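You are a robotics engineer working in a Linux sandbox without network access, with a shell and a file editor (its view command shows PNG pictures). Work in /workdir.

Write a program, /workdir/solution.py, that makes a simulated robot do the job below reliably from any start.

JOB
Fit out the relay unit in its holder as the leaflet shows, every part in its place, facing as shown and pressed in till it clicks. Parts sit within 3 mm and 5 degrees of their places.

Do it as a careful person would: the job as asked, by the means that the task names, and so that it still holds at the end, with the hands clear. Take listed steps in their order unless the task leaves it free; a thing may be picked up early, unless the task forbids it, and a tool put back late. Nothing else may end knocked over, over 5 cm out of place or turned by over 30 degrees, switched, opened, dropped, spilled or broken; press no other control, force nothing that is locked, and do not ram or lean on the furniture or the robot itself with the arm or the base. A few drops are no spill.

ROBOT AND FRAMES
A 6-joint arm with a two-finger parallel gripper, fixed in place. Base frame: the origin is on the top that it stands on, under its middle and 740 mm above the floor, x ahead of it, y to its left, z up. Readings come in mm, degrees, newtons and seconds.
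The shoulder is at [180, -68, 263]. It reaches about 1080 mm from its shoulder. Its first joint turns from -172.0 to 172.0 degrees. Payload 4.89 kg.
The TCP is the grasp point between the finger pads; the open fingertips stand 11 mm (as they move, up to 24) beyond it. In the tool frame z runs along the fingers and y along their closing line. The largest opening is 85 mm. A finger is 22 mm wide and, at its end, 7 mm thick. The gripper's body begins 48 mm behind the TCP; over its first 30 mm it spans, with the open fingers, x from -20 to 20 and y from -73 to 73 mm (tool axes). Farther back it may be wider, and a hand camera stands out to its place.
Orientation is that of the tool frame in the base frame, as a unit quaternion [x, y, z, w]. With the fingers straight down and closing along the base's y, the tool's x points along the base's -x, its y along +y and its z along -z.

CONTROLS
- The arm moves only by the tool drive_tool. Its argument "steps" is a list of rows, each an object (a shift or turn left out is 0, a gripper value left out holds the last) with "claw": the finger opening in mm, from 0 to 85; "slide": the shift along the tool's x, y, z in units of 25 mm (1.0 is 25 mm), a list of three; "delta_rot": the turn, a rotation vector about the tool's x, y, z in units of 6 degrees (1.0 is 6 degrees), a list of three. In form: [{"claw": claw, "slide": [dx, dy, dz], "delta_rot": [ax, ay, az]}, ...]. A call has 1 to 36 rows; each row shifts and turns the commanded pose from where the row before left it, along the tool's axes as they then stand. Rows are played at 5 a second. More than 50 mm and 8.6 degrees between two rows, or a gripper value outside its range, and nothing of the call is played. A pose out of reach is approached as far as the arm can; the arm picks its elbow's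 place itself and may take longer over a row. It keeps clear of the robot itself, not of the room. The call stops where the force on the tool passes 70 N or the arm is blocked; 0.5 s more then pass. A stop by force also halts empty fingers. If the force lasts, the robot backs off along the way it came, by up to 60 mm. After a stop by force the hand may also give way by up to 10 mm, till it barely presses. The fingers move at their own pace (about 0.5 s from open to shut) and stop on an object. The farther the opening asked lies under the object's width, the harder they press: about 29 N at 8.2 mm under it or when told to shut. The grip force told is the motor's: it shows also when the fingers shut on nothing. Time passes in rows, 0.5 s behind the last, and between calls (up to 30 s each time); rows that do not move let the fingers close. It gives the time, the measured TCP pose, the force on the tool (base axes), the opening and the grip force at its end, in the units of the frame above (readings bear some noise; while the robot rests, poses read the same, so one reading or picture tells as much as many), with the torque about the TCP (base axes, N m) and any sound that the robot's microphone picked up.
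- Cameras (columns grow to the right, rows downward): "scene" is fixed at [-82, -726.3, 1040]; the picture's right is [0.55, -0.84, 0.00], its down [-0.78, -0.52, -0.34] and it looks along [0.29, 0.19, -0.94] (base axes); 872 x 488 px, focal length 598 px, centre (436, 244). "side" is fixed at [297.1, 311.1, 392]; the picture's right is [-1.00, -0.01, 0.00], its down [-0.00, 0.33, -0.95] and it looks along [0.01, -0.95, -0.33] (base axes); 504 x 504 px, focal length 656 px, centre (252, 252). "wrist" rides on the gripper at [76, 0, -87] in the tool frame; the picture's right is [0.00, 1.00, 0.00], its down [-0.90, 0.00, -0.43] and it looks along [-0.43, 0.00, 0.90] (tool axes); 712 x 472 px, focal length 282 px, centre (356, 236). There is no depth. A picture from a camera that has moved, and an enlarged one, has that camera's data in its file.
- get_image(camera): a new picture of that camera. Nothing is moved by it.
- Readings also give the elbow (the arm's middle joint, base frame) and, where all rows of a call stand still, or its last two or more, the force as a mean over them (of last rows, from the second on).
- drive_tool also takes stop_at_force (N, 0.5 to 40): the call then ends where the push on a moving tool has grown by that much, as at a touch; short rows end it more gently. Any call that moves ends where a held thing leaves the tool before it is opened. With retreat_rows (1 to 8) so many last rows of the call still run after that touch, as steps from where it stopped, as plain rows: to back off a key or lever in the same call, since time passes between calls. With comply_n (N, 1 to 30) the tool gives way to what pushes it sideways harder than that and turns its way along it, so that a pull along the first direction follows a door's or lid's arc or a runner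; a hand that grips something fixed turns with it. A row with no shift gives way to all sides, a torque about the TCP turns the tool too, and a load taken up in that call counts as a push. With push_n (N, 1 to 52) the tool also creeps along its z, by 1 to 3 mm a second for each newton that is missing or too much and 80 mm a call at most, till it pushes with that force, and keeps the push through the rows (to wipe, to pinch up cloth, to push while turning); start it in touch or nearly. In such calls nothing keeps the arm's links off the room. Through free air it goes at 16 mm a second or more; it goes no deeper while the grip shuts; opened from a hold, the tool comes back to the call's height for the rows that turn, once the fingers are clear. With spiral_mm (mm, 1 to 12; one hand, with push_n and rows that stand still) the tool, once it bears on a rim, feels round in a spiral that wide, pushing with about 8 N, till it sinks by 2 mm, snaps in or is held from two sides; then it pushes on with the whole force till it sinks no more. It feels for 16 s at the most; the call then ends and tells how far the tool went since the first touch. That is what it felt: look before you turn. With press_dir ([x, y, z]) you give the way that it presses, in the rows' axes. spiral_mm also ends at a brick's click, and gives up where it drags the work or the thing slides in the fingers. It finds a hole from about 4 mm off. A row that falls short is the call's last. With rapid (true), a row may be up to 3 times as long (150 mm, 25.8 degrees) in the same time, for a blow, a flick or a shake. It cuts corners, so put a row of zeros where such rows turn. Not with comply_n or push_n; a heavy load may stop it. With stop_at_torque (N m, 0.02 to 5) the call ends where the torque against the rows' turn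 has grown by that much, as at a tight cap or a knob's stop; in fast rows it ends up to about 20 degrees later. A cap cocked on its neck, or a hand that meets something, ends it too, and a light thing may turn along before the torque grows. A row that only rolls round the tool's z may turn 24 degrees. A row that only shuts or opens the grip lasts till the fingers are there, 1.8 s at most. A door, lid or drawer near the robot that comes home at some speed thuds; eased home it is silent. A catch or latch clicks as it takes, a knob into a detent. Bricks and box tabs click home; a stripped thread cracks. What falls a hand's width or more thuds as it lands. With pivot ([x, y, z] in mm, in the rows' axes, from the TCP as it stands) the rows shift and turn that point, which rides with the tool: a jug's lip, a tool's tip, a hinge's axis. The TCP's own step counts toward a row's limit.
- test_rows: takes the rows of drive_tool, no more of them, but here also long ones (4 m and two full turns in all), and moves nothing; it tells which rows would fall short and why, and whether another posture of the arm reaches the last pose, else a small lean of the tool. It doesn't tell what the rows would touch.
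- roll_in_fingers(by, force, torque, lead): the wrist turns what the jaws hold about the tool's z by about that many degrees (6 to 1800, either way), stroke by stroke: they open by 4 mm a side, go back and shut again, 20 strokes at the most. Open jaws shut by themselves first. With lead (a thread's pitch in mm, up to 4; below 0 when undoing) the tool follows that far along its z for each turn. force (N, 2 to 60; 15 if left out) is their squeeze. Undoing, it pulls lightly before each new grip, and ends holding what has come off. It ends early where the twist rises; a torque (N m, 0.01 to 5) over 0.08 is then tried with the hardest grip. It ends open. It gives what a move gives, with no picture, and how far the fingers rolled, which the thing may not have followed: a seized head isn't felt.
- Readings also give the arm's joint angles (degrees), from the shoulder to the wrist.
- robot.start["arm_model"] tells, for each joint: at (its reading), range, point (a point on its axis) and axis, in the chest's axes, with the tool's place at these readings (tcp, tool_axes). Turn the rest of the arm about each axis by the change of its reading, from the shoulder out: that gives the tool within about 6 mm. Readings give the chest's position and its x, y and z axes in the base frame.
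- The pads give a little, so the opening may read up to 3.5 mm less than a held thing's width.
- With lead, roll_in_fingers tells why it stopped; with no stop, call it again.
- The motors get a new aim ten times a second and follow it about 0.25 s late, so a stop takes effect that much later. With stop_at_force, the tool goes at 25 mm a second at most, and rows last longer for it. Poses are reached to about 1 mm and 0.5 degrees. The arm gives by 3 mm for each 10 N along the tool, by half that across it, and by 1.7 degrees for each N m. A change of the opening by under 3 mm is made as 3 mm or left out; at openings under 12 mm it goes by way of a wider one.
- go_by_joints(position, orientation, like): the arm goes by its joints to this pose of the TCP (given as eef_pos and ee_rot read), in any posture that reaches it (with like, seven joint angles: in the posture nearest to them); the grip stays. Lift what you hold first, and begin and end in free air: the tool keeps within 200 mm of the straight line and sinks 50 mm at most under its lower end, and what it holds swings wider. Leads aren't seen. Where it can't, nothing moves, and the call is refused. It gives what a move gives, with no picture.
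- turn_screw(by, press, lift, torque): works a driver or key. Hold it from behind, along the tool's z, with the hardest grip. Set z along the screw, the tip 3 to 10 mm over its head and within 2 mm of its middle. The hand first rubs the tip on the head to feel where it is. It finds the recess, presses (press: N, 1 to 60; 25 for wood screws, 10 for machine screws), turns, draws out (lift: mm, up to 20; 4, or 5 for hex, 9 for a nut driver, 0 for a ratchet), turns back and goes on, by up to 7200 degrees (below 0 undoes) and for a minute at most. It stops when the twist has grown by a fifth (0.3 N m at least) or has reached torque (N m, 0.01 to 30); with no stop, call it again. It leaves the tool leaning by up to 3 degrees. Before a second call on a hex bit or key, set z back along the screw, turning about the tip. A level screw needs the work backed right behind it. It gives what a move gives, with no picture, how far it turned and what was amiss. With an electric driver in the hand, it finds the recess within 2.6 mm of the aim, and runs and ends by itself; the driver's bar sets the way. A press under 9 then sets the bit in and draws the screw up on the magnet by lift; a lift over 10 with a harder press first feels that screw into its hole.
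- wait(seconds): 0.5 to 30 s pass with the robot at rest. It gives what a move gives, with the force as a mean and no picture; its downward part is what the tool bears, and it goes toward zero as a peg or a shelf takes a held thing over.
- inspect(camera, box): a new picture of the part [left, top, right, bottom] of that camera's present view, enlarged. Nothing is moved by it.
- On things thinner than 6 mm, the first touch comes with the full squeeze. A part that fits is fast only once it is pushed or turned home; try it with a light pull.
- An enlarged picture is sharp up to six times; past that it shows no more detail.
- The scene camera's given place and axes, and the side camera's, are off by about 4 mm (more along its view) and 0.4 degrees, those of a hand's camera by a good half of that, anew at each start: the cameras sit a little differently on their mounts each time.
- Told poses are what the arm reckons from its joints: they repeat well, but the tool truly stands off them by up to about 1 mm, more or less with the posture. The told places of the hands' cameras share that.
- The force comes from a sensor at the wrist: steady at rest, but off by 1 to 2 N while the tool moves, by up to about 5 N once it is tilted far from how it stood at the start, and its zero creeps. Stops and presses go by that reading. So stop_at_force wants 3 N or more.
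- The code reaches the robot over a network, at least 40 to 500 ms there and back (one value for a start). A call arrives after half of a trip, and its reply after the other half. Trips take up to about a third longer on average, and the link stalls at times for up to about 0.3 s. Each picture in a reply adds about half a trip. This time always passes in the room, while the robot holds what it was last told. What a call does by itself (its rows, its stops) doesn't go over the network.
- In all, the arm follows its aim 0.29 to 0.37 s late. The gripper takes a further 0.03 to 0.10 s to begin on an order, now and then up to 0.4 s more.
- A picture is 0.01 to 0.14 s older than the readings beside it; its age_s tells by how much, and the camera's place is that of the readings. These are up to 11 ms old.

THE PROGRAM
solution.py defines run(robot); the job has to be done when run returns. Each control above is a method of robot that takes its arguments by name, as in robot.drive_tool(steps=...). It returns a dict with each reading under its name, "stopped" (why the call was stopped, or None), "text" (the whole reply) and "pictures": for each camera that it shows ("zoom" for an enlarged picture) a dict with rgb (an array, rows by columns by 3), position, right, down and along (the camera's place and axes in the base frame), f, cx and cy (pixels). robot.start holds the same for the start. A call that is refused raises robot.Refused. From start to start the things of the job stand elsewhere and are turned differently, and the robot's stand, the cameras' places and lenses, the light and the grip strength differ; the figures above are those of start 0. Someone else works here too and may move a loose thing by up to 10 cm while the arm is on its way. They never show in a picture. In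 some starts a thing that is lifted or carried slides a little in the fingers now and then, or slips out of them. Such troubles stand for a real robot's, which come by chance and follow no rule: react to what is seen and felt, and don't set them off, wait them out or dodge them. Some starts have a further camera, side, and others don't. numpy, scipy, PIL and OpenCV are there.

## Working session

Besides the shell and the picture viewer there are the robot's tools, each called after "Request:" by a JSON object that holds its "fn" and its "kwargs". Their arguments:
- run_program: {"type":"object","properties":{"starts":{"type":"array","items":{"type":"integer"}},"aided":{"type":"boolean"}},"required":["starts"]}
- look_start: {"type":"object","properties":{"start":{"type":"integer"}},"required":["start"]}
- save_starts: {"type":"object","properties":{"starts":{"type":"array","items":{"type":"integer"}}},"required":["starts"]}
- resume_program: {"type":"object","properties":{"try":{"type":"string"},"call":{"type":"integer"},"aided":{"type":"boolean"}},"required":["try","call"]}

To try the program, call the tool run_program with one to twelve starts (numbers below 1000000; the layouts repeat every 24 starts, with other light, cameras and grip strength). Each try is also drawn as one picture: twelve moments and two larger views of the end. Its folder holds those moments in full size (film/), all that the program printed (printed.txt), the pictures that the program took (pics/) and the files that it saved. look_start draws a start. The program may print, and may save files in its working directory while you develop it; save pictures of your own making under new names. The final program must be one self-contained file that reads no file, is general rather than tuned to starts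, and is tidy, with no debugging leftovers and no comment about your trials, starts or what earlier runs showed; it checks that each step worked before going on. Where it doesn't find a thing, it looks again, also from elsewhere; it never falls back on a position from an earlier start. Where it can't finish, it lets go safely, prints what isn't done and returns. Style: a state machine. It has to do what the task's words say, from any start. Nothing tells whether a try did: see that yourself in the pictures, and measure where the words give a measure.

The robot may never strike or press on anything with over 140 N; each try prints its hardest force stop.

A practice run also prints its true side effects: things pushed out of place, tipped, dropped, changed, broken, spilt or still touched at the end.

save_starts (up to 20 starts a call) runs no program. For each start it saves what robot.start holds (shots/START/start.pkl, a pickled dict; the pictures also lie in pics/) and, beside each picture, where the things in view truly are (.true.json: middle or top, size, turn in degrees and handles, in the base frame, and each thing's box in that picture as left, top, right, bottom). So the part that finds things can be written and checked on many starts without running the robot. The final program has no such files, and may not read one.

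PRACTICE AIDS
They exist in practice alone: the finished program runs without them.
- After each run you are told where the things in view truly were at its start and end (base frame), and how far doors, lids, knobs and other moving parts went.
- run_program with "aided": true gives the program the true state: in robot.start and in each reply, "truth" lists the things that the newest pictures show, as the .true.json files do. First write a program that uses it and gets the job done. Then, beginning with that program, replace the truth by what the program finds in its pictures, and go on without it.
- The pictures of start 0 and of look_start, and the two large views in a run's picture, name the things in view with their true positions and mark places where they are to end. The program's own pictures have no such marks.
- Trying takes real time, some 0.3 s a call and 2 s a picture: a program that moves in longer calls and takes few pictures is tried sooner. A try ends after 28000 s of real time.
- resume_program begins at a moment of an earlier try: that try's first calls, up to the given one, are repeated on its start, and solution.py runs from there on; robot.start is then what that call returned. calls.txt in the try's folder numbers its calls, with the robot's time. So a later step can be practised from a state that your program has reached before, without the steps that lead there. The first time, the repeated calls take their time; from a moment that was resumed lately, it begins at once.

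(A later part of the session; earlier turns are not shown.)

```bash
cd /workdir && cat src/d_arm.py src/e_plan.py; cat brief.sh; cat dev_hooks.py
```

```text
# --------------------------------------------------------------------------------------
# The arm
# --------------------------------------------------------------------------------------

ROW_SHIFT, ROW_TURN, ROWS_A_CALL = 25.0, 6.0, 36
STILL = {"slide": [0.0, 0.0, 0.0]}
FINGERS_DOWN = np.diag([-1.0, 1.0, -1.0])


class Trouble(Exception):
    """Something went otherwise than meant; the state machine decides what follows."""


def tool_axes(yaw, pitch=0.0):
    """Fingers down, the camera on the side opposite to the heading yaw, and raised by pitch."""
    return turn((0, 0, yaw)) @ FINGERS_DOWN @ turn((0, pitch, 0))


def viewpoint(target, yaw, pitch, distance):
    """The tool pose from which the hand camera sees the target, clear of the fingers."""
    axes = tool_axes(yaw, pitch) @ CAMERA_ON_TOOL[:3, :3]
    sight = axes @ turn((14, 0, 0))[:, 2]
    return pose(np.asarray(target) - distance * sight, axes) @ inverse(CAMERA_ON_TOOL)


def row_between(start, end):
    step = inverse(start) @ end
    return {"slide": (step[:3, 3] / ROW_SHIFT).tolist(), "delta_rot": (turn_of(step) / ROW_TURN).tolist()}


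def rows_along(poses):
    return [row_between(a, b) for a, b in zip(poses, poses[1:])]


class Links:
    """The arm's measures, from its model: enough to tell its posture for a pose of the tool."""

    def __init__(self, start):
        model = start["arm_model"]
        points, axes = np.array(model["point"]), unit(model["axis"])
        across = axes[1]
        flat = points - np.outer(points @ across, across)
        self.shoulder = carry(pose(start["chest position"], np.array(start["chest axes"]).T), points[0])
        self.upper, self.lower = np.linalg.norm(flat[3] - flat[1]), np.linalg.norm(flat[4] - flat[3])
        self.aside = (np.array(model["tcp"]) - points[0]) @ across
        self.wrist = abs((points[6] - points[4]) @ axes[5])
        self.hand = (np.array(model["tcp"]) - points[5]) @ axes[6]

    def centre(self, place):
        return place[:3, 3] - self.hand * place[:3, 2]

    def swung(self, place, angle):
        return pose(self.shoulder) @ flat_pose(0, 0, 0, angle) @ pose(-self.shoulder) @ place

    def swing(self, point):
        """The first joint's angle that brings the arm's plane to the point."""
        offset = point - self.shoulder
        return heading(offset) - np.degrees(np.arcsin(min(1.0, self.aside / np.hypot(*offset[:2]))))

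    def posture(self, place):
        """The elbow's bend and the last joint's angle, and the middles of the two wrist joints."""
        centre = self.centre(place)
        across = turn((0, 0, self.swing(centre) + 90))[:, 0]
        inward = unit(np.cross(across, place[:3, 2]))
        joint = centre + self.wrist * inward
        span = np.linalg.norm(joint - self.aside * across - self.shoulder)
        bend = (span ** 2 - self.upper ** 2 - self.lower ** 2) / (2 * self.upper * self.lower)
        twist = heading((inward @ place[:3, 0], -inward @ place[:3, 1]))
        return np.degrees(np.arccos(np.clip(bend, -1, 1))), twist, centre, joint

    def strain(self, place):
        """Zero for an easy pose, more towards the arm's limits, and infinite beyond them."""
        bend, twist, centre, joint = self.posture(place)
        if not 12 < bend < 158 or abs(twist) > 168 or min(centre[2], joint[2]) < 105:
            return np.inf
        return max(0.0, 28 - bend) / 8 + max(0.0, bend - 148) / 5

    def path(self, start, end, step=45.0, turn_step=8.0):
        """Poses from start to end that swing round the shoulder and never wind up the wrist."""
        def split(place):
            centre = self.centre(place)
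            offset, swing = centre - self.shoulder, self.swing(centre)
            yaw = swing - wrapped(swing - heading(place[:3, 1]) + 90)
            tilt = turn_of(tool_axes(yaw).T @ place[:3, :3])
            return np.r_[heading(offset), np.hypot(*offset[:2]), place[2, 3], yaw, tilt]

        def join(values):
            bearing, radius, height, yaw, *tilt = values
            axes = tool_axes(yaw) @ turn(tilt)
            x, y, _ = self.shoulder + turn((0, 0, bearing)) @ (radius, 0, 0) + self.hand * axes[:, 2]
            return pose((x, y, height), axes)

        ends = split(start), split(end)
        fine = [join(values) for values in np.linspace(*ends, 9)]
        length, angle = 8 * np.max([apart(a, b) for a, b in zip(fine, fine[1:])], axis=0)
        return [join(values) for values in np.linspace(*ends, 2 + int(max(length / step, angle / turn_step)))]


class Arm:
    """The robot, with poses in the frame in which the hand camera's places are told."""

    def __init__(self, robot):
        self.robot, self.links = robot, Links(robot.start)
        picture = robot.start["pictures"]["wrist"]
        self.lens = picture["f"], np.array([picture["cx"], picture["cy"]]), np.array(picture["rgb"].shape[1::-1])
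        self.mount, self.cast, self.clicks, self.idle_force = np.eye(4), None, 0, 0.0
        self.offsets = [self.tool_of(picture)[:3, 3] - robot.start["eef_pos"]]
        self.note(robot.start)

    @staticmethod
    def tool_of(picture):
        return camera_pose(picture) @ inverse(CAMERA_ON_TOOL)

    def note(self, reply):
        self.reply, self.opening = reply, reply["opening"]
        self.clicks += any(sound in str(reply.get("heard")) for sound in ("snap", "click"))
        self.place = pose(reply["eef_pos"] + np.mean(self.offsets, axis=0),
                          Rotation.from_quat(reply["ee_rot"]).as_matrix())
        return reply

    @property
    def knocked(self):
        """Whether the last move ran into something."""
        return any(words in str(self.reply["stopped"]) for words in ("passed its limit", "blocked"))

    def drive(self, rows, **options):
        """Plays the rows; tells whether all of them were played."""
        for first in range(0, len(rows), ROWS_A_CALL):
            reply = self.note(self.robot.drive_tool(steps=rows[first:first + ROWS_A_CALL], **options))
            if reply["stopped"] or "out of reach" in reply["text"]:
                return False
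        return True

    def move(self, *stations, opening=None, step=45.0, **options):
        """Goes by way of the stations; tells whether the last one was reached."""
        rows = []
        for start, end in zip((self.place, *stations), stations):
            if max(apart(start, end)) > 0.01:
                rows += rows_along(self.links.path(start, end, step)) + [STILL]
        if opening is not None:
            rows[:1] = [dict(*rows[:1], claw=float(opening))]
        played = self.drive(rows, **options)
        if played and not self.is_at(stations[-1], 2.5):
            played = self.drive(rows_along(self.links.path(self.place, stations[-1], step)) + [STILL], **options)
        return played and self.is_at(stations[-1], 4.0)

    def is_at(self, target, within):
        distance, angle = apart(self.place, target)
        return distance < within and angle < 0.8 * within

    def way(self, stations):
        """A few poses along the way through the stations."""
        poses = [self.place]
        for station in stations:
            poses += self.links.path(poses[-1], station, 90.0, 30.0)[1:]
        return poses

    def can_go(self, poses):
        """Asks whether the arm can pass these poses without meeting itself."""
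        try:
            return not self.robot.test_rows(steps=rows_along(poses)).get("would fall short")
        except self.robot.Refused:
            return False

    def settle(self, target, within=0.5):
        """Takes out what is left between the tool and the target."""
        for _ in range(2):
            if self.is_at(target, within) or not self.move(target):
                break

    def grip(self, opening):
        self.drive([{"claw": float(opening)}, STILL, STILL])

    def touch(self, target, force, step=1.2):
        """Goes gently from free air towards the target; tells whether it met something."""
        self.idle_force = self.reply["force"][2]
        self.move(target, step=step, stop_at_force=force)
        return bool(self.reply["stopped"])

    def push(self, force, rows=(STILL,) * 5, **options):
        """Presses straight down through the rows."""
        self.drive(list(rows), push_n=float(np.clip(force + self.idle_force, 1, 52)), press_dir=(-self.place[2, :3]).tolist(), **options)

    def look(self, points=None, blockers=()):
        """A picture from the hand camera, enlarged so that it just holds the points."""
        focal, centre, size = self.lens
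        if points is None:
            reply = self.robot.get_image(camera="wrist")
        else:
            local = carry(inverse(self.place @ CAMERA_ON_TOOL @ self.mount), points)
            pixels = np.clip(local[:, :2] / np.maximum(local[:, 2:], 1.0) * focal + centre, 0, size)
            low, high = pixels.min(axis=0), pixels.max(axis=0)
            half = size / 2 * np.clip(np.max((high - low) / size), 1 / 6, 1.0)
            middle = np.clip((low + high) / 2, half, size - half)
            box = [int(round(side)) for side in np.r_[middle - half, middle + half]]
            reply = self.robot.inspect(camera="wrist", box=box)
        picture = reply["pictures"]["wrist" if points is None else "zoom"]
        self.place = self.tool_of(picture)
        self.offsets.append(self.place[:3, 3] - self.reply["eef_pos"])
        hand = self.place, hand_shape(round(self.opening))
        return View(picture, self.mount, self.cast, [hand, *blockers])


# --------------------------------------------------------------------------------------
# What is known of the bench, and choosing grasps and views on it
# --------------------------------------------------------------------------------------

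CLEAR_HEIGHT = 60.0
LEAST_PITCH, MOST_PITCH = -33, 64

# Room for the hand, ample or tight: the jaws' play round a part, the margins to the side and
# below, and the cost of making do with it.
ROOMS = (9.0, 2, 2.0, 0.0), (5.0, 1, 0.9, 4.0)


class Part:
    def __init__(self, kind, place):
        self.kind, self.place, self.facing_known = kind, place, not kind.rack

    @property
    def body(self):
        return self.place, self.kind.shape

    @property
    def middle(self):
        return carry(self.place, self.kind.shape.middle)

    @property
    def stands(self):
        return self.place[2, 2] > 0.95


def pitch_of(axes):
    return np.degrees(np.arctan2(axes[2, 0], -axes[2, 2]))


def opened(width, play):
    return round(max(width + play, 13.0))


def underside(axes, *openings):
    """Points on the hand's lower side, from the TCP, as high up as things on the bench reach."""
    found = []
    for opening in openings:
        shape = hand_shape(round(opening))
        found += [shape.points[np.minimum(shape.left @ axes[2], shape.right @ axes[2]) < -0.2],
                  shape.spots[shape.facing @ axes[2] < -0.2]]
    points = np.concatenate(found) @ axes.T
    return points[points[:, 2] < points[:, 2].min() + CLEAR_HEIGHT].astype(np.float32)


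class Hold:
    """The jaws at one turn round a part: the tool's axes and the places that it may have, in the
    part's frame, so that the pads lie on the part's body and on nothing else of it."""

    def __init__(self, shape, axis, box, side, angle):
        closing = side * np.eye(3)[axis]
        middle, half = box.mean(axis=1), np.diff(box, axis=1)[:, 0] / 2
        pointing = turn(closing * angle) @ np.eye(3)[axis - 1]
        self.axes, self.width = np.c_[np.cross(closing, pointing), closing, pointing], 2 * half[axis]
        face = np.insert(np.mgrid[-7:8, -7:8].reshape(2, -1).T / 7.5, axis, 0, axis=1) * half @ self.axes
        points = (shape.points - middle) @ self.axes
        proud = points[np.abs(points[:, 1]) > half[axis] + 0.7]
        places, costs = [], []
        for offset in range(-12, 13, 3):
            stop = proud[np.abs(proud[:, 0] - offset) < 12, 2].min(initial=np.inf) - 1.8
            depths = np.arange(min(face[:, 2].max() + 1, points[:, 2].min() + 18.5, stop), face[:, 2].min(), -0.75)
            covered = (np.abs(face[:, 0] - offset) < 10.5) & (face[:, 2] < depths[:, None] - 0.5)
            for depth, area in zip(depths, covered.mean(axis=1) * 4 * np.prod(half) / half[axis]):
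                if area > 8:
                    places.append(middle + self.axes @ (offset, 0, depth - fingertip(self.width)))
                    costs.append(self.width / 10 + 100 / area + abs(offset) / 15)
        self.places, self.costs = np.reshape(places, (-1, 3)), np.array(costs)


@lru_cache(maxsize=None)
def holds_of(kind):
    holds = [Hold(kind.shape, axis, box, side, angle)
             for (axis, box), side, angle in product(kind.grips, (1, -1), range(0, 360, 5)) if np.ptp(box[axis]) < 70]
    return [hold for hold in holds if len(hold.costs)]


class Move:
    """Taking a part with the tool at 'tool' in its frame, and putting it at the goal."""

    def __init__(self, tool, width, goal, openings, last):
        self.tool, self.width, self.goal, self.last = tool, width, goal, last
        self.pick_opening, self.release_opening = openings


class Bench:
    """The places of the board, the trays, the leaflet, the fuse stand and the loose parts."""

    def __init__(self, links, board, trays, leaflet, fitted):
        self.links, self.board, self.trays, self.leaflet = links, board, trays, leaflet
        self.fitted, self.parts, self.stands, self.bare_spot = fitted, [], [], None

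    def loose(self, kind):
        return [part for part in self.parts if part.kind is kind]

    def missing(self, kind):
        return sum(step.kind is kind for step in STEPS if step not in self.fitted) - len(self.loose(kind))

    def bodies(self, but=None):
        seated = [(self.board @ step.seat, step.kind.shape) for step in self.fitted]
        return seated + [part.body for part in self.parts if part is not but]

    def is_free(self, kind, place):
        """Whether a part can be at this place: not sunk into the table, the board or another part."""
        gaps = (gap((place, kind.shape), body) for body in [(self.board, BOARD_SLAB), *self.bodies()])
        return lowest(place, kind.shape) > -3.5 and all(room > -2.5 for room in gaps)

    def search_spots(self, first, staggered):
        """Points on the table from over which the whole bench shows; the nearest to 'first' lead."""
        columns, rows = (range(-480, 481, 240), (0, -250)) if staggered else (range(-360, 361, 240), (110, -130))
        spots = [tray[:3, 3] for tray in self.trays] + list(carry(self.board, list(product(columns, rows, [0]))))
        if first is not None:
            spots = sorted([first, *spots], key=lambda spot: np.linalg.norm(spot - first))
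        return [spot * (1, 1, 0) for spot in spots]

    def relief(self, but=None):
        fixed = [(self.board, BOARD_BODY), (self.leaflet, LEAFLET)] + [(tray, TRAY) for tray in self.trays]
        return Relief(self.board[:3, 3], fixed + [(stand, FUSE_STAND) for stand in self.stands] + self.bodies(but))

    def spares_leaflet(self, tool):
        """Whether the wrist and the upper hand keep off the leaflet; the relief answers for the fingers."""
        back, (stand,) = inverse(self.leaflet), LEAFLET.solids
        hand, wrist = carry(back @ tool, hand_shape(WIDEST // 2).points[::4]), carry(back, self.links.posture(tool)[2:])
        return stand.depth(hand[hand[:, 2] > 40]).max() < 0 and stand.depth(wrist).max() < -60

    def strain(self, tool):
        """What it costs to have the tool there; infinite if the arm can't, or would meet the leaflet."""
        return self.links.strain(tool) if self.spares_leaflet(tool) else np.inf

    def effort(self, tool):
        """What it costs to work with the tool there, and to come down to there from above."""
        if not LEAST_PITCH < pitch_of(tool) < MOST_PITCH or abs(tool[2, 1]) > 0.55:
            return np.inf
        lean = abs(pitch_of(tool)) / 20 + 5 * abs(tool[2, 1]) + max(0.0, tool[:3, 0] @ self.board[:3, 1])
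        return lean + max(self.strain(tool), self.strain(shifted(tool, CLEAR_HEIGHT * UP)))

    def vantages(self, target, distance, pitch=25, side=0, unlike=()):
        """Tool poses from which the camera sees the target, the best first. side turns the camera's
        place round the target, from the board's front; unlike are views to differ from."""
        ways = []
        for swerve, lean in product(range(-150, 181, 30), range(-45, 46, 10)):
            tool = viewpoint(target, heading(self.board[:3, 1]) + side + swerve, lean, distance)
            sight = unit((tool @ CAMERA_ON_TOOL)[:3, 3] - target)
            sameness = sum(max(0.0, sight @ unit(view.eye - target) - 0.88) for view in unlike)
            ways.append((abs(swerve) / 35 + abs(pitch - lean) / 15 + 60 * sameness + self.strain(tool), tool))
        return [tool for cost, tool in sorted(ways, key=lambda way: way[0]) if np.isfinite(cost)]


class Planner:
    """Finds the cheapest chain of moves that brings a part to its seat, by way of the given halts."""

    A_MOVE = 6.0

    def __init__(self, bench, part, seat, halts=()):
        self.bench, self.part, self.places = bench, part, [part.place, seat, *halts]
        self.holds, self.relief = holds_of(part.kind), bench.relief(part)
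        self.reliefs = [self.relief.widened(side) for _, side, _, _ in ROOMS]
        self.owners = np.concatenate([np.full(len(hold.costs), k) for k, hold in enumerate(self.holds)])
        self.spots = np.concatenate([hold.places for hold in self.holds])
        self.own_costs = self.A_MOVE + np.concatenate([hold.costs for hold in self.holds])
        table = [np.concatenate([self.rate(place, hold, place is seat) for hold in self.holds], axis=1) for place in self.places]
        self.costs, self.plays = np.moveaxis(table, 1, 0)

    def rate(self, place, hold, seated):
        """The cost of each of the hold's grasps on the part at this place, and the jaws' play there."""
        costs, plays = result = np.full((2, len(hold.costs)), np.inf, np.float32)
        axes, spots = place[:3, :3] @ hold.axes, carry(place, hold.places).astype(np.float32)
        effort = self.bench.effort(pose(spots[hold.costs.argmin()], axes))
        if seated:
            effort += max(0.0, abs(pitch_of(axes)) - 30) / 4 + (0 if abs(axes[2, 1]) < 0.1 else np.inf)
        for relief, (play, _, below, cost) in zip(self.reliefs, ROOMS) if np.isfinite(effort) else ():
            play = min(play, 6.0) if seated else play
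            fitting = np.isinf(costs) & (relief.headroom(spots, underside(axes, hold.width, opened(hold.width, play))) > below)
            costs[fitting], plays[fitting] = effort + cost, play
        return result

    def first_moves(self):
        """The first move of the best chain; after that, those of the next best, at other turns of the jaws."""
        while True:
            left = np.full(len(self.places), np.inf)
            for _ in range(5):
                left[:2] = np.inf, 0
                onward = self.costs + left[:, None]
                totals = self.costs + self.own_costs + onward.min(axis=0)
                left = totals.min(axis=1)
            if np.isinf(left[0]):
                return
            grasp = totals[0].argmin()
            hold, goal = self.holds[self.owners[grasp]], onward[:, grasp].argmin()
            openings = [opened(hold.width, play) for play in self.plays[[0, goal], grasp]]
            _say('plan', round(left[0], 1), len(self.places))  # dev
            yield Move(pose(self.spots[grasp], hold.axes), hold.width, self.places[goal], openings, goal == 1)
            self.costs[0, self.owners == self.owners[grasp]] = np.inf

    def drags(self):
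        """For a part that the jaws can't get round: the tool's pose with the shut fingers on the
        part, and the shift that draws it to where they can; the best first."""
        part, ways = self.part, []
        for yaw, length in product(range(0, 360, 30), (9, 18, 30)):
            way = np.outer(np.arange(3, length + 1, 3), turn((0, 0, yaw))[:, 0])
            if self.relief.headroom(way, carry(part.place, part.kind.shape.points)).min() > -2:
                cost = min((self.rate(shifted(part.place, way[-1]), hold, False)[0] + hold.costs).min() for hold in self.holds)
                ways.append((min(cost, 50) - length / 10, way))
        own = Relief(part.middle, [part.body])
        for _, way in sorted(ways, key=lambda way: way[0]):
            tools = []
            for yaw, pitch, aside in product(range(0, 360, 15), range(-30, 31, 15), (0, 1, 2)):
                points, spot = underside(tool_axes(yaw, pitch), 0), part.middle + aside * way[0]
                tip = points[points[:, 2] < points[:, 2].min() + 0.3].mean(axis=0)
                tool = pose((*spot[:2], own.at(spot)) - tip, tool_axes(yaw, pitch))
                if self.reliefs[-1].headroom(tool[:3, 3] + np.r_[0 * way[:1], way], points).min() > 0.3:
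                    tools.append((aside + self.bench.effort(tool) + self.bench.effort(shifted(tool, way[-1])), tool))
            yield from ((tool, way[-1]) for cost, tool in sorted(tools, key=lambda option: option[0])[:3] if np.isfinite(cost))
#!/bin/bash
# brief.sh run [from-pattern]: the trace without robot calls
grep -v '^    \[[0-9]*\] \(drive\|test\)\|^>> \(APPROACH\|GRASP\|ALIGN\|PRESS\|RELEASE\|CARRY\)\|^board\|^found\|^stand\|^push 15\|^plan' runs/$1/trace.txt | sed 's/  */ /g; s/array(//g; s/ \[[0-9]*\] pic \([0-9]*\) wrist.*/#\1/' | awk '/^#/{printf "%s ",$0;next}{print}' | cut -c1-${2:-170}


# ---- development hooks ----
import pickle as _pickle, time as _time
np.set_printoptions(precision=2, suppress=True, linewidth=200)
_LOG = []
_TRACE = open('trace.txt', 'w')
_print = print


def _say(*a):
    _print(*a, file=_TRACE, flush=True)


def print(*a):
    _print(*a)
    _say(*a)


def _short(place):
    return np.r_[place[:3, 3], turn_of(place)].round(2)


class _Spy:
    def __init__(self, robot):
        self._robot, self.start, self.Refused, self.n = robot, robot.start, robot.Refused, 0

    def __getattr__(self, name):
        def call(**kw):
            t = _time.time()
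            self.n += 1
            reply = getattr(self._robot, name)(**kw)
            rest = {k: (np.round(v, 2).tolist() if k != 'steps' and not isinstance(v, str) else v) for k, v in kw.items() if k != 'steps'}
            extra = [l[:90] for l in reply['text'].split('\n') if l.split(':')[0] not in ('joints allow a turn about the tool\'s z of', 't', 'eef_pos', 'ee_rot', 'force', 'wrist_torque', 'opening', 'gripper_force', 'joint angles', 'elbow', 'chest position', 'chest axes', 'mean force')]
            if name in ('inspect', 'get_image'):
                p = list(reply['pictures'].values())[0]
                _LOG.append({k: v for k, v in p.items() if k != 'rgb'} | {'png': cv2.imencode('.jpg', p['rgb'][:, :, ::-1], [cv2.IMWRITE_JPEG_QUALITY, 97, cv2.IMWRITE_JPEG_SAMPLING_FACTOR, cv2.IMWRITE_JPEG_SAMPLING_FACTOR_444])[1], 'call': self.n, 'camera': kw['camera'], 'truth': reply.get('truth')})
                _say(f'    [{self.n}] pic {len(_LOG) - 1} {kw["camera"]} f{p["f"]:.0f} ({_time.time() - t:.1f}s)')
            else:
                _say(f'    [{self.n}] {name} {len(kw.get("steps", ()))} {rest or ""} t{reply.get("t")} p{reply.get("eef_pos")} F{reply.get("force")} op{reply.get("opening")}/{reply.get("gripper_force")} {" | ".join(extra)[:300]} ({_time.time() - t:.1f}s)')
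            self.truth = reply.get('truth', getattr(self, 'truth', None))
            return reply
        return call


def _dump(b):
    return dict(board=b.board, trays=b.trays, leaflet=b.leaflet, stands=b.stands, bare=b.bare_spot, fitted=[s.name for s in b.fitted], parts=[(p.kind.name, p.place) for p in b.parts])


def _tag(**kw):
    _LOG[-1].update(kw)


_DROPS, _RESUME, _FIRST, _UPTO, _SEED, _WHERE = [], None, None, 13, 0, None


class _Enough(Exception):
    pass


def _mishap(job):
    """Practice only: lets the part fall on purpose, to try the recovery."""
    if job.step.name in _DROPS:
        _DROPS.remove(job.step.name)
        rng = np.random.default_rng([_SEED, len(job.fitted), int(abs(job.robot.start['eef_pos'][0]) * 10)])
        start, end = job.arm.place @ job.in_hand, job.move.goal
        spot, height, lean = start[:3, 3] + rng.uniform(0, 1) * (end - start)[:3, 3] + rng.normal(0, 15, 3), rng.uniform(60, 80), rng.uniform(-25, 45)
        if _WHERE:
            spot, height, lean = _WHERE(job, rng)
        tool = job.arm.place @ pose(axes=turn((0, lean, 0)))
        tool = shifted(tool, spot * (1, 1, 0) - (tool @ job.in_hand)[:3, 3] - 50 * UP)
        tool = job.raised(tool, height)
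        _say('MISHAP', _short(tool @ job.in_hand), lean)
        if not job.passable(*job.route(tool)):
            return
        job.arm.move(*job.route(tool))
        job.arm.grip(job.move.width + 10)
        job.arm.move(job.raised(job.arm.place, 90))
        job.arm.grip(0)
        job.check_grip()


_run, _step_done = run, Job.step_done


def _done(job):
    state = _step_done(job)
    if len(job.fitted) >= _UPTO and state is not State.LEAVE:
        raise _Enough()
    return state


Job.step_done = _done


def run(robot):
    try:
        spy = _Spy(robot)
        if _FIRST:
            STEPS.sort(key=lambda step: step.name not in _FIRST)
        if _RESUME:
            spy.start = _pickle.load(open(f'/workdir/shots/{_RESUME[0] % 24}/start.pkl', 'rb')) | {k: v for k, v in robot.start.items() if k != 'pictures'}
            spy.start['pictures'] = spy.get_image(camera='wrist')['pictures']
            job = Job(spy)
            job.fitted += STEPS[:_RESUME[1]]
            job.arm.move(job.raised(job.arm.place, 100))
            job.run()
        else:
            _run(spy)
    except _Enough:
        pass
    finally:
        _pickle.dump(_LOG, open('log.pkl', 'wb'))
```

Request:
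{"fn": "run_program", "kwargs": {"starts": [40,183,164,192,158,186,175,101,139,180,126,147]}}

```text
start 40: the program ran to its end; ended at 621 s after 330 calls; force stops 0; side effects: none; picture: runs/031_start40/film.png
truly, at the start (base frame, mm): power relay middle [170.0, -331.0, 18.0], turned -80.0 degrees; power relay middle [163.0, -241.0, 18.0], turned -96.0 degrees; power relay middle [240.0, -326.0, 18.0], turned -72.0 degrees; power relay middle [233.0, -236.0, 18.0], turned -91.0 degrees; blade fuse middle [210.0, -842.0, 17.0], turned -78.0 degrees; blade fuse middle [221.0, -891.0, 17.0], turned -78.0 degrees; terminal block middle [263.0, -810.0, 16.0], turned -70.0 degrees; terminal block middle [282.0, -898.0, 16.0], turned -84.0 degrees; supply block middle [317.0, -798.0, 16.0], turned -86.0 degrees; processor module middle [335.0, -881.0, 13.0], turned -73.0 degrees; heat sink middle [367.0, -787.0, 17.0], turned -66.0 degrees; buzzer middle [386.0, -870.0, 14.0], turned -78.0 degrees; relay guard middle [313.0, -276.0, 21.0], turned -84.0 degrees; leaflet middle [557.0, -479.0, 133.0], turned -83.0 degrees; relay unit middle [273.0, -550.0, 18.0], turned -90.0 degrees; relay kit tray middle [241.0, -281.0, 6.0], turned -86.0 degrees
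truly, at the end (base frame, mm): power relay middle [310.0, -470.0, 34.0], turned -90.0 degrees; power relay middle [310.0, -534.0, 34.0], turned -90.0 degrees; power relay middle [310.0, -502.0, 34.0], turned -90.0 degrees; power relay middle [310.0, -566.0, 34.0], turned -90.0 degrees; blade fuse middle [264.0, -584.0, 30.0], turned -90.0 degrees; blade fuse middle [264.0, -548.0, 30.0], turned -90.0 degrees; terminal block middle [227.0, -475.0, 33.0], turned -89.0 degrees; terminal block middle [227.0, -530.0, 33.0], turned -90.0 degrees; supply block middle [227.0, -610.0, 33.0], turned -90.0 degrees; processor module middle [263.0, -486.0, 29.0], turned -89.0 degrees; heat sink middle [310.0, -626.0, 34.0], turned -90.0 degrees; buzzer middle [264.0, -632.0, 30.0], turned -76.0 degrees; relay guard middle [310.0, -518.0, 36.0], turned -90.0 degrees; relay unit middle [274.0, -550.0, 18.0], turned -90.0 degrees; leaflet middle [557.0, -479.0, 133.0], turned -83.0 degrees; relay kit tray middle [241.0, -281.0, 6.0], turned -86.0 degrees
Trouble in OVERVIEW: the relay unit and both trays don't show
Trouble in GRASP: the processor module isn't between the fingers

start 183: the program ran to its end; ended at 449 s after 280 calls; force stops 0; side effects: none; picture: runs/031_start183/film.png
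truly, at the start (base frame, mm): power relay middle [200.0, -329.0, 18.0], turned -84.0 degrees; power relay middle [199.0, -239.0, 18.0], turned -100.0 degrees; power relay middle [270.0, -328.0, 18.0], turned -76.0 degrees; power relay middle [269.0, -238.0, 18.0], turned -95.0 degrees; blade fuse middle [193.0, -780.0, 17.0], turned -100.0 degrees; blade fuse middle [185.0, -829.0, 17.0], turned -100.0 degrees; terminal block middle [254.0, -770.0, 16.0], turned -92.0 degrees; terminal block middle [238.0, -859.0, 16.0], turned -106.0 degrees; supply block middle [308.0, -779.0, 16.0], turned -108.0 degrees; processor module middle [293.0, -863.0, 13.0], turned -95.0 degrees; heat sink middle [359.0, -788.0, 17.0], turned -88.0 degrees; buzzer middle [345.0, -872.0, 14.0], turned -100.0 degrees; relay guard middle [346.0, -283.0, 21.0], turned -88.0 degrees; relay unit middle [273.0, -550.0, 18.0], turned -90.0 degrees; relay kit tray middle [274.0, -283.0, 6.0], turned -90.0 degrees
truly, at the end (base frame, mm): power relay middle [309.0, -471.0, 34.0], turned -90.0 degrees; power relay middle [309.0, -535.0, 34.0], turned -90.0 degrees; power relay middle [309.0, -503.0, 34.0], turned -90.0 degrees; power relay middle [309.0, -567.0, 34.0], turned -90.0 degrees; blade fuse middle [263.0, -585.0, 30.0], turned -90.0 degrees; blade fuse middle [263.0, -549.0, 30.0], turned -88.0 degrees; terminal block middle [226.0, -476.0, 33.0], turned -90.0 degrees; terminal block middle [226.0, -531.0, 33.0], turned -90.0 degrees; supply block middle [226.0, -611.0, 33.0], turned -90.0 degrees; processor module middle [262.0, -487.0, 29.0], turned -90.0 degrees; heat sink middle [309.0, -627.0, 34.0], turned -90.0 degrees; buzzer middle [263.0, -633.0, 30.0], turned -99.0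 degrees; relay guard middle [309.0, -519.0, 36.0], turned -90.0 degrees; relay unit middle [273.0, -551.0, 18.0], turned -90.0 degrees; relay kit tray middle [274.0, -283.0, 6.0], turned -90.0 degrees; leaflet middle [569.0, -653.0, 133.0], turned -91.0 degrees

start 164: the program ran to its end; ended at 453 s after 282 calls; force stops 0; side effects: none; picture: runs/031_start164/film.png
truly, at the start (base frame, mm): power relay middle [172.0, -321.0, 18.0], turned -77.0 degrees; power relay middle [161.0, -231.0, 18.0], turned -93.0 degrees; power relay middle [241.0, -312.0, 18.0], turned -69.0 degrees; power relay middle [230.0, -223.0, 18.0], turned -88.0 degrees; blade fuse middle [93.0, -832.0, 17.0], turned -92.0 degrees; blade fuse middle [92.0, -882.0, 17.0], turned -92.0 degrees; terminal block middle [152.0, -814.0, 16.0], turned -84.0 degrees; terminal block middle [149.0, -904.0, 16.0], turned -98.0 degrees; supply block middle [207.0, -815.0, 16.0], turned -100.0 degrees; processor module middle [204.0, -900.0, 13.0], turned -87.0 degrees; heat sink middle [259.0, -817.0, 17.0], turned -80.0 degrees; buzzer middle [256.0, -902.0, 14.0], turned -92.0 degrees; relay guard middle [312.0, -258.0, 21.0], turned -81.0 degrees; relay unit middle [223.0, -550.0, 18.0], turned -90.0 degrees; relay kit tray middle [241.0, -267.0, 6.0], turned -83.0 degrees; leaflet middle [503.0, -573.0, 133.0], turned -89.0 degrees
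truly, at the end (base frame, mm): power relay middle [260.0, -470.0, 34.0], turned -90.0 degrees; power relay middle [260.0, -534.0, 34.0], turned -90.0 degrees; power relay middle [260.0, -502.0, 34.0], turned -91.0 degrees; power relay middle [260.0, -566.0, 34.0], turned -90.0 degrees; blade fuse middle [214.0, -584.0, 30.0], turned -89.0 degrees; blade fuse middle [214.0, -548.0, 30.0], turned -90.0 degrees; terminal block middle [177.0, -475.0, 33.0], turned -90.0 degrees; terminal block middle [177.0, -530.0, 33.0], turned -89.0 degrees; supply block middle [177.0, -610.0, 33.0], turned -90.0 degrees; processor module middle [213.0, -486.0, 29.0], turned -90.0 degrees; heat sink middle [260.0, -626.0, 34.0], turned -90.0 degrees; buzzer middle [214.0, -632.0, 30.0], turned -92.0 degrees; relay guard middle [260.0, -518.0, 36.0], turned -90.0 degrees; relay unit middle [224.0, -550.0, 18.0], turned -90.0 degrees; leaflet middle [503.0, -573.0, 133.0], turned -89.0 degrees; relay kit tray middle [241.0, -267.0, 6.0], turned -83.0 degrees

start 192: the program ran to its end; ended at 552 s after 300 calls; force stops 0; side effects: none; picture: runs/031_start192/film.png
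truly, at the start (base frame, mm): power relay middle [192.0, -288.0, 18.0], turned -104.0 degrees; power relay middle [222.0, -203.0, 18.0], turned -120.0 degrees; power relay middle [258.0, -311.0, 18.0], turned -96.0 degrees; power relay middle [288.0, -226.0, 18.0], turned -115.0 degrees; blade fuse middle [194.0, -823.0, 17.0], turned -78.0 degrees; blade fuse middle [204.0, -872.0, 17.0], turned -78.0 degrees; terminal block middle [246.0, -792.0, 16.0], turned -70.0 degrees; terminal block middle [265.0, -880.0, 16.0], turned -84.0 degrees; supply block middle [300.0, -780.0, 16.0], turned -86.0 degrees; processor module middle [318.0, -863.0, 13.0], turned -73.0 degrees; heat sink middle [351.0, -769.0, 17.0], turned -66.0 degrees; buzzer middle [369.0, -853.0, 14.0], turned -78.0 degrees; relay guard middle [346.0, -295.0, 21.0], turned -108.0 degrees; relay unit middle [273.0, -550.0, 18.0], turned -90.0 degrees; relay kit tray middle [278.0, -270.0, 6.0], turned -110.0 degrees
truly, at the end (base frame, mm): power relay middle [309.0, -471.0, 35.0], turned -90.0 degrees; power relay middle [309.0, -535.0, 34.0], turned -90.0 degrees; power relay middle [309.0, -503.0, 34.0], turned -90.0 degrees; power relay middle [309.0, -567.0, 34.0], turned -90.0 degrees; blade fuse middle [263.0, -585.0, 30.0], turned -90.0 degrees; blade fuse middle [263.0, -549.0, 30.0], turned -90.0 degrees; terminal block middle [226.0, -476.0, 33.0], turned -90.0 degrees; terminal block middle [226.0, -531.0, 33.0], turned -90.0 degrees; supply block middle [226.0, -611.0, 33.0], turned -90.0 degrees; processor module middle [262.0, -487.0, 29.0], turned -90.0 degrees; heat sink middle [309.0, -627.0, 34.0], turned -90.0 degrees; buzzer middle [263.0, -633.0, 30.0], turned -78.0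 degrees; relay guard middle [309.0, -519.0, 36.0], turned -90.0 degrees; relay unit middle [273.0, -551.0, 18.0], turned -90.0 degrees; leaflet middle [550.0, -554.0, 133.0], turned -89.0 degrees; relay kit tray middle [278.0, -270.0, 6.0], turned -110.0 degrees

start 158: the program ran to its end; ended at 1341 s after 483 calls; force stops 0; side effects: none; picture: runs/031_start158/film.png
truly, at the start (base frame, mm): power relay middle [219.0, -356.0, 18.0], turned -61.0 degrees; power relay middle [185.0, -272.0, 18.0], turned -77.0 degrees; power relay middle [284.0, -329.0, 18.0], turned -53.0 degrees; power relay middle [249.0, -246.0, 18.0], turned -72.0 degrees; blade fuse middle [117.0, -871.0, 17.0], turned -100.0 degrees; blade fuse middle [108.0, -920.0, 17.0], turned -100.0 degrees; terminal block middle [178.0, -862.0, 16.0], turned -92.0 degrees; terminal block middle [162.0, -950.0, 16.0], turned -106.0 degrees; supply block middle [232.0, -872.0, 16.0], turned -108.0 degrees; processor module middle [217.0, -955.0, 13.0], turned -95.0 degrees; heat sink middle [283.0, -881.0, 17.0], turned -88.0 degrees; buzzer middle [268.0, -964.0, 14.0], turned -100.0 degrees; relay guard middle [338.0, -258.0, 21.0], turned -65.0 degrees; fuse stand middle [112.0, -896.0, 9.0], turned -100.0 degrees
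truly, at the end (base frame, mm): power relay middle [309.0, -520.0, 34.0], turned -91.0 degrees; power relay middle [309.0, -584.0, 35.0], turned -89.0 degrees; power relay middle [309.0, -552.0, 34.0], turned -91.0 degrees; power relay middle [309.0, -616.0, 34.0], turned -90.0 degrees; blade fuse middle [263.0, -634.0, 30.0], turned -90.0 degrees; blade fuse middle [263.0, -598.0, 30.0], turned -90.0 degrees; terminal block middle [226.0, -525.0, 33.0], turned -90.0 degrees; terminal block middle [226.0, -580.0, 33.0], turned -90.0 degrees; supply block middle [226.0, -660.0, 33.0], turned -91.0 degrees; processor module middle [262.0, -536.0, 30.0], turned -90.0 degrees; heat sink middle [309.0, -676.0, 34.0], turned -90.0 degrees; buzzer middle [263.0, -682.0, 30.0], turned -100.0 degrees; relay guard middle [309.0, -568.0, 36.0], turned -90.0 degrees; relay unit middle [273.0, -600.0, 18.0], turned -90.0 degrees; leaflet middle [513.0, -674.0, 133.0], turned -80.0 degrees; relay kit tray middle [271.0, -285.0, 6.0], turned -67.0 degrees
Trouble in SEARCH: no heat sink is to be seen

start 186: the program ran to its end; ended at 536 s after 309 calls; force stops 0; side effects: none; picture: runs/031_start186/film.png
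truly, at the start (base frame, mm): power relay middle [177.0, -329.0, 18.0], turned -84.0 degrees; power relay middle [177.0, -239.0, 18.0], turned -100.0 degrees; power relay middle [247.0, -329.0, 18.0], turned -76.0 degrees; power relay middle [247.0, -239.0, 18.0], turned -95.0 degrees; blade fuse middle [111.0, -767.0, 17.0], turned -122.0 degrees; blade fuse middle [85.0, -809.0, 17.0], turned -122.0 degrees; terminal block middle [171.0, -781.0, 16.0], turned -114.0 degrees; terminal block middle [123.0, -857.0, 16.0], turned -128.0 degrees; supply block middle [218.0, -810.0, 16.0], turned -130.0 degrees; processor module middle [172.0, -882.0, 13.0], turned -117.0 degrees; heat sink middle [262.0, -838.0, 17.0], turned -110.0 degrees; buzzer middle [216.0, -910.0, 14.0], turned -122.0 degrees; relay guard middle [324.0, -284.0, 21.0], turned -88.0 degrees; relay unit middle [273.0, -550.0, 18.0], turned -90.0 degrees; fuse stand middle [98.0, -788.0, 9.0], turned -122.0 degrees; relay kit tray middle [252.0, -284.0, 6.0], turned -90.0 degrees
truly, at the end (base frame, mm): power relay middle [310.0, -470.0, 34.0], turned -90.0 degrees; power relay middle [310.0, -534.0, 34.0], turned -90.0 degrees; power relay middle [310.0, -502.0, 34.0], turned -90.0 degrees; power relay middle [310.0, -566.0, 34.0], turned -90.0 degrees; blade fuse middle [264.0, -584.0, 30.0], turned -90.0 degrees; blade fuse middle [264.0, -548.0, 30.0], turned -90.0 degrees; terminal block middle [227.0, -475.0, 33.0], turned -90.0 degrees; terminal block middle [227.0, -530.0, 33.0], turned -90.0 degrees; supply block middle [227.0, -610.0, 33.0], turned -90.0 degrees; processor module middle [263.0, -486.0, 29.0], turned -90.0 degrees; heat sink middle [310.0, -626.0, 34.0], turned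 -90.0 degrees; buzzer middle [264.0, -632.0, 30.0], turned -123.0 degrees; relay guard middle [310.0, -518.0, 36.0], turned -90.0 degrees; relay unit middle [274.0, -550.0, 18.0], turned -90.0 degrees; leaflet middle [553.0, -431.0, 133.0], turned -88.0 degrees; relay kit tray middle [252.0, -284.0, 6.0], turned -90.0 degrees
Trouble in CARRY: stopped in row 14: the held thing left the tool; the commanded pose is now the measured one

start 175: the program ran to its end; ended at 449 s after 282 calls; force stops 0; side effects: none; picture: runs/031_start175/film.png
truly, at the start (base frame, mm): power relay middle [185.0, -303.0, 18.0], turned -93.0 degrees; power relay middle [199.0, -214.0, 18.0], turned -109.0 degrees; power relay middle [254.0, -314.0, 18.0], turned -85.0 degrees; power relay middle [268.0, -225.0, 18.0], turned -104.0 degrees; blade fuse middle [224.0, -794.0, 17.0], turned -102.0 degrees; blade fuse middle [214.0, -843.0, 17.0], turned -102.0 degrees; terminal block middle [285.0, -787.0, 16.0], turned -94.0 degrees; terminal block middle [266.0, -875.0, 16.0], turned -108.0 degrees; supply block middle [339.0, -799.0, 16.0], turned -110.0 degrees; processor module middle [321.0, -882.0, 13.0], turned -97.0 degrees; heat sink middle [390.0, -810.0, 17.0], turned -90.0 degrees; buzzer middle [372.0, -893.0, 14.0], turned -102.0 degrees; relay guard middle [337.0, -281.0, 21.0], turned -97.0 degrees; relay unit middle [273.0, -550.0, 18.0], turned -90.0 degrees; fuse stand middle [219.0, -819.0, 9.0], turned -102.0 degrees
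truly, at the end (base frame, mm): power relay middle [310.0, -470.0, 34.0], turned -90.0 degrees; power relay middle [310.0, -534.0, 34.0], turned -90.0 degrees; power relay middle [310.0, -502.0, 34.0], turned -90.0 degrees; power relay middle [310.0, -566.0, 34.0], turned -90.0 degrees; blade fuse middle [264.0, -585.0, 30.0], turned -90.0 degrees; blade fuse middle [264.0, -548.0, 30.0], turned -89.0 degrees; terminal block middle [227.0, -476.0, 33.0], turned -90.0 degrees; terminal block middle [227.0, -531.0, 33.0], turned -90.0 degrees; supply block middle [227.0, -611.0, 33.0], turned -90.0 degrees; processor module middle [263.0, -487.0, 29.0], turned -90.0 degrees; heat sink middle [310.0, -626.0, 34.0], turned -90.0 degrees; buzzer middle [264.0, -632.0, 30.0], turned -103.0 degrees; relay guard middle [310.0, -518.0, 36.0], turned -90.0 degrees; relay unit middle [274.0, -550.0, 18.0], turned -90.0 degrees; leaflet middle [536.0, -448.0, 133.0], turned -94.0 degrees; relay kit tray middle [266.0, -270.0, 6.0], turned -99.0 degrees

start 101: the program ran to its end; ended at 443 s after 287 calls; force stops 0; side effects: none; picture: runs/031_start101/film.png
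truly, at the start (base frame, mm): power relay middle [206.0, -339.0, 18.0], turned -66.0 degrees; power relay middle [178.0, -254.0, 18.0], turned -82.0 degrees; power relay middle [273.0, -317.0, 18.0], turned -58.0 degrees; power relay middle [244.0, -232.0, 18.0], turned -77.0 degrees; blade fuse middle [204.0, -806.0, 17.0], turned -113.0 degrees; blade fuse middle [185.0, -852.0, 17.0], turned -113.0 degrees; terminal block middle [266.0, -811.0, 16.0], turned -105.0 degrees; terminal block middle [230.0, -893.0, 16.0], turned -119.0 degrees; supply block middle [316.0, -833.0, 16.0], turned -121.0 degrees; processor module middle [282.0, -911.0, 13.0], turned -108.0 degrees; heat sink middle [364.0, -853.0, 17.0], turned -101.0 degrees; buzzer middle [330.0, -931.0, 14.0], turned -113.0 degrees; relay guard middle [332.0, -250.0, 21.0], turned -70.0 degrees; relay unit middle [273.0, -550.0, 18.0], turned -90.0 degrees; leaflet middle [543.0, -494.0, 133.0], turned -91.0 degrees; relay kit tray middle [263.0, -273.0, 6.0], turned -72.0 degrees
truly, at the end (base frame, mm): power relay middle [309.0, -470.0, 34.0], turned -90.0 degrees; power relay middle [309.0, -534.0, 34.0], turned -90.0 degrees; power relay middle [309.0, -502.0, 34.0], turned -90.0 degrees; power relay middle [309.0, -566.0, 34.0], turned -90.0 degrees; blade fuse middle [263.0, -584.0, 30.0], turned -90.0 degrees; blade fuse middle [263.0, -548.0, 30.0], turned -90.0 degrees; terminal block middle [226.0, -475.0, 33.0], turned -89.0 degrees; terminal block middle [226.0, -530.0, 33.0], turned -90.0 degrees; supply block middle [226.0, -610.0, 33.0], turned -90.0 degrees; processor module middle [262.0, -486.0, 29.0], turned -90.0 degrees; heat sink middle [309.0, -626.0, 34.0], turned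 -90.0 degrees; buzzer middle [263.0, -632.0, 30.0], turned -114.0 degrees; relay guard middle [309.0, -518.0, 36.0], turned -90.0 degrees; relay unit middle [273.0, -550.0, 18.0], turned -90.0 degrees; leaflet middle [543.0, -494.0, 133.0], turned -91.0 degrees; relay kit tray middle [263.0, -273.0, 6.0], turned -72.0 degrees

start 139: the program ran to its end; ended at 641 s after 315 calls; force stops 0; side effects: none; picture: runs/031_start139/film.png
truly, at the start (base frame, mm): power relay middle [164.0, -269.0, 18.0], turned -102.0 degrees; power relay middle [192.0, -183.0, 18.0], turned -118.0 degrees; power relay middle [230.0, -291.0, 18.0], turned -94.0 degrees; power relay middle [258.0, -205.0, 18.0], turned -113.0 degrees; blade fuse middle [110.0, -855.0, 17.0], turned -74.0 degrees; blade fuse middle [124.0, -903.0, 17.0], turned -74.0 degrees; terminal block middle [161.0, -820.0, 16.0], turned -66.0 degrees; terminal block middle [185.0, -907.0, 16.0], turned -80.0 degrees; supply block middle [214.0, -805.0, 16.0], turned -82.0 degrees; processor module middle [236.0, -887.0, 13.0], turned -69.0 degrees; heat sink middle [264.0, -791.0, 17.0], turned -62.0 degrees; buzzer middle [287.0, -873.0, 14.0], turned -74.0 degrees; relay guard middle [317.0, -272.0, 21.0], turned -106.0 degrees; relay unit middle [273.0, -550.0, 18.0], turned -90.0 degrees; leaflet middle [564.0, -488.0, 133.0], turned -89.0 degrees; relay kit tray middle [249.0, -250.0, 6.0], turned -108.0 degrees
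truly, at the end (base frame, mm): power relay middle [309.0, -470.0, 34.0], turned -90.0 degrees; power relay middle [309.0, -534.0, 34.0], turned -90.0 degrees; power relay middle [309.0, -502.0, 34.0], turned -90.0 degrees; power relay middle [309.0, -566.0, 34.0], turned -90.0 degrees; blade fuse middle [263.0, -584.0, 30.0], turned -90.0 degrees; blade fuse middle [263.0, -549.0, 30.0], turned -90.0 degrees; terminal block middle [226.0, -476.0, 33.0], turned -90.0 degrees; terminal block middle [226.0, -531.0, 33.0], turned -90.0 degrees; supply block middle [226.0, -611.0, 33.0], turned -90.0 degrees; processor module middle [262.0, -486.0, 29.0], turned -90.0 degrees; heat sink middle [309.0, -626.0, 34.0], turned -90.0 degrees; buzzer middle [263.0, -632.0, 30.0], turned -77.0 degrees; relay guard middle [309.0, -518.0, 36.0], turned -90.0 degrees; relay unit middle [273.0, -550.0, 18.0], turned -90.0 degrees; leaflet middle [564.0, -488.0, 133.0], turned -89.0 degrees; relay kit tray middle [249.0, -250.0, 6.0], turned -108.0 degrees
X1 spiral [-4.74 -0.74 -0.73  0.23  3.16 -0.32]
X2 spiral [-3.53 -0.33 -0.41  0.06  0.34  0.07]
X3 spiral [-4.72  0.27 -0.19  0.07 -1.6   0.11]
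rails spiral [ 0.08  0.71  0.25  0.36 -6.3  -0.75]

start 180: the program ran to its end; ended at 714 s after 338 calls; force stops 0; side effects: none; picture: runs/031_start180/film.png
truly, at the start (base frame, mm): power relay middle [321.0, 182.0, 18.0], turned 18.0 degrees; power relay middle [233.0, 163.0, 18.0], turned 2.0 degrees; power relay middle [306.0, 251.0, 18.0], turned 26.0 degrees; power relay middle [218.0, 231.0, 18.0], turned 7.0 degrees; blade fuse middle [853.0, 156.0, 17.0], turned 12.0 degrees; blade fuse middle [902.0, 166.0, 17.0], turned 12.0 degrees; terminal block middle [822.0, 209.0, 16.0], turned 20.0 degrees; terminal block middle [910.0, 227.0, 16.0], turned 6.0 degrees; supply block middle [810.0, 263.0, 16.0], turned 4.0 degrees; processor module middle [894.0, 280.0, 13.0], turned 17.0 degrees; heat sink middle [800.0, 314.0, 17.0], turned 24.0 degrees; buzzer middle [883.0, 331.0, 14.0], turned 12.0 degrees; relay guard middle [246.0, 316.0, 21.0], turned 14.0 degrees; relay unit middle [550.0, 273.0, 18.0], turned 0.0 degrees; relay kit tray middle [261.0, 246.0, 6.0], turned 12.0 degrees
truly, at the end (base frame, mm): power relay middle [469.0, 309.0, 34.0], turned 0.0 degrees; power relay middle [533.0, 309.0, 34.0], turned 0.0 degrees; power relay middle [501.0, 309.0, 34.0], turned 0.0 degrees; power relay middle [565.0, 309.0, 34.0], turned 0.0 degrees; blade fuse middle [583.0, 263.0, 30.0], turned 0.0 degrees; blade fuse middle [548.0, 263.0, 30.0], turned 0.0 degrees; terminal block middle [474.0, 226.0, 33.0], turned 0.0 degrees; terminal block middle [529.0, 226.0, 33.0], turned 0.0 degrees; supply block middle [609.0, 226.0, 33.0], turned 0.0 degrees; processor module middle [485.0, 262.0, 30.0], turned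 1.0 degrees; heat sink middle [625.0, 309.0, 34.0], turned 0.0 degrees; buzzer middle [631.0, 263.0, 30.0], turned 12.0 degrees; relay guard middle [517.0, 309.0, 36.0], turned 0.0 degrees; relay unit middle [549.0, 273.0, 18.0], turned 0.0 degrees; leaflet middle [606.0, 544.0, 133.0], turned -4.0 degrees; relay kit tray middle [261.0, 246.0, 6.0], turned 12.0 degrees

start 126: the program ran to its end; ended at 512 s after 306 calls; force stops 0; side effects: none; picture: runs/031_start126/film.png
truly, at the start (base frame, mm): power relay middle [159.0, -309.0, 18.0], turned -91.0 degrees; power relay middle [169.0, -220.0, 18.0], turned -107.0 degrees; power relay middle [228.0, -317.0, 18.0], turned -83.0 degrees; power relay middle [239.0, -228.0, 18.0], turned -102.0 degrees; blade fuse middle [215.0, -813.0, 17.0], turned -97.0 degrees; blade fuse middle [209.0, -862.0, 17.0], turned -97.0 degrees; terminal block middle [275.0, -799.0, 16.0], turned -89.0 degrees; terminal block middle [265.0, -889.0, 16.0], turned -103.0 degrees; supply block middle [330.0, -806.0, 16.0], turned -105.0 degrees; processor module middle [320.0, -890.0, 13.0], turned -92.0 degrees; heat sink middle [381.0, -812.0, 17.0], turned -85.0 degrees; buzzer middle [372.0, -896.0, 14.0], turned -97.0 degrees; relay guard middle [310.0, -281.0, 21.0], turned -95.0 degrees; fuse stand middle [212.0, -838.0, 9.0], turned -97.0 degrees
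truly, at the end (base frame, mm): power relay middle [310.0, -470.0, 34.0], turned -90.0 degrees; power relay middle [310.0, -534.0, 34.0], turned -90.0 degrees; power relay middle [310.0, -502.0, 34.0], turned -90.0 degrees; power relay middle [310.0, -566.0, 34.0], turned -90.0 degrees; blade fuse middle [264.0, -585.0, 30.0], turned -90.0 degrees; blade fuse middle [264.0, -549.0, 30.0], turned -91.0 degrees; terminal block middle [227.0, -476.0, 33.0], turned -90.0 degrees; terminal block middle [227.0, -531.0, 33.0], turned -89.0 degrees; supply block middle [227.0, -611.0, 33.0], turned -90.0 degrees; processor module middle [263.0, -486.0, 29.0], turned -90.0 degrees; heat sink middle [310.0, -626.0, 34.0], turned -90.0 degrees; buzzer middle [264.0, -632.0, 30.0], turned -96.0 degrees; relay guard middle [310.0, -518.0, 36.0], turned -90.0 degrees; relay unit middle [274.0, -550.0, 18.0], turned -90.0 degrees; relay kit tray middle [239.0, -273.0, 6.0], turned -97.0 degrees; leaflet middle [577.0, -670.0, 133.0], turned -92.0 degrees
Trouble in GRASP: the processor module isn't between the fingers

start 147: the program ran to its end; ended at 446 s after 286 calls; force stops 0; side effects: none; picture: runs/031_start147/film.png
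truly, at the start (base frame, mm): power relay middle [230.0, -321.0, 18.0], turned -62.0 degrees; power relay middle [196.0, -238.0, 18.0], turned -78.0 degrees; power relay middle [295.0, -295.0, 18.0], turned -54.0 degrees; power relay middle [261.0, -212.0, 18.0], turned -73.0 degrees; blade fuse middle [153.0, -854.0, 17.0], turned -77.0 degrees; blade fuse middle [164.0, -903.0, 17.0], turned -77.0 degrees; terminal block middle [205.0, -822.0, 16.0], turned -69.0 degrees; terminal block middle [225.0, -909.0, 16.0], turned -83.0 degrees; supply block middle [258.0, -809.0, 16.0], turned -85.0 degrees; processor module middle [278.0, -892.0, 13.0], turned -72.0 degrees; heat sink middle [309.0, -797.0, 17.0], turned -65.0 degrees; buzzer middle [328.0, -880.0, 14.0], turned -77.0 degrees; relay guard middle [349.0, -224.0, 21.0], turned -66.0 degrees; relay kit tray middle [283.0, -251.0, 6.0], turned -68.0 degrees; leaflet middle [555.0, -622.0, 133.0], turned -94.0 degrees
truly, at the end (base frame, mm): power relay middle [309.0, -470.0, 34.0], turned -90.0 degrees; power relay middle [309.0, -534.0, 34.0], turned -90.0 degrees; power relay middle [309.0, -502.0, 34.0], turned -90.0 degrees; power relay middle [309.0, -566.0, 34.0], turned -90.0 degrees; blade fuse middle [263.0, -585.0, 30.0], turned -90.0 degrees; blade fuse middle [263.0, -549.0, 30.0], turned -90.0 degrees; terminal block middle [226.0, -476.0, 33.0], turned -90.0 degrees; terminal block middle [226.0, -531.0, 33.0], turned -90.0 degrees; supply block middle [226.0, -611.0, 33.0], turned -90.0 degrees; processor module middle [262.0, -486.0, 29.0], turned -90.0 degrees; heat sink middle [309.0, -626.0, 34.0], turned -90.0 degrees; buzzer middle [263.0, -632.0, 30.0], turned -77.0 degrees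; relay guard middle [309.0, -518.0, 36.0], turned -90.0 degrees; relay unit middle [273.0, -550.0, 18.0], turned -90.0 degrees; leaflet middle [555.0, -622.0, 133.0], turned -94.0 degrees; relay kit tray middle [283.0, -251.0, 6.0], turned -68.0 degrees
```

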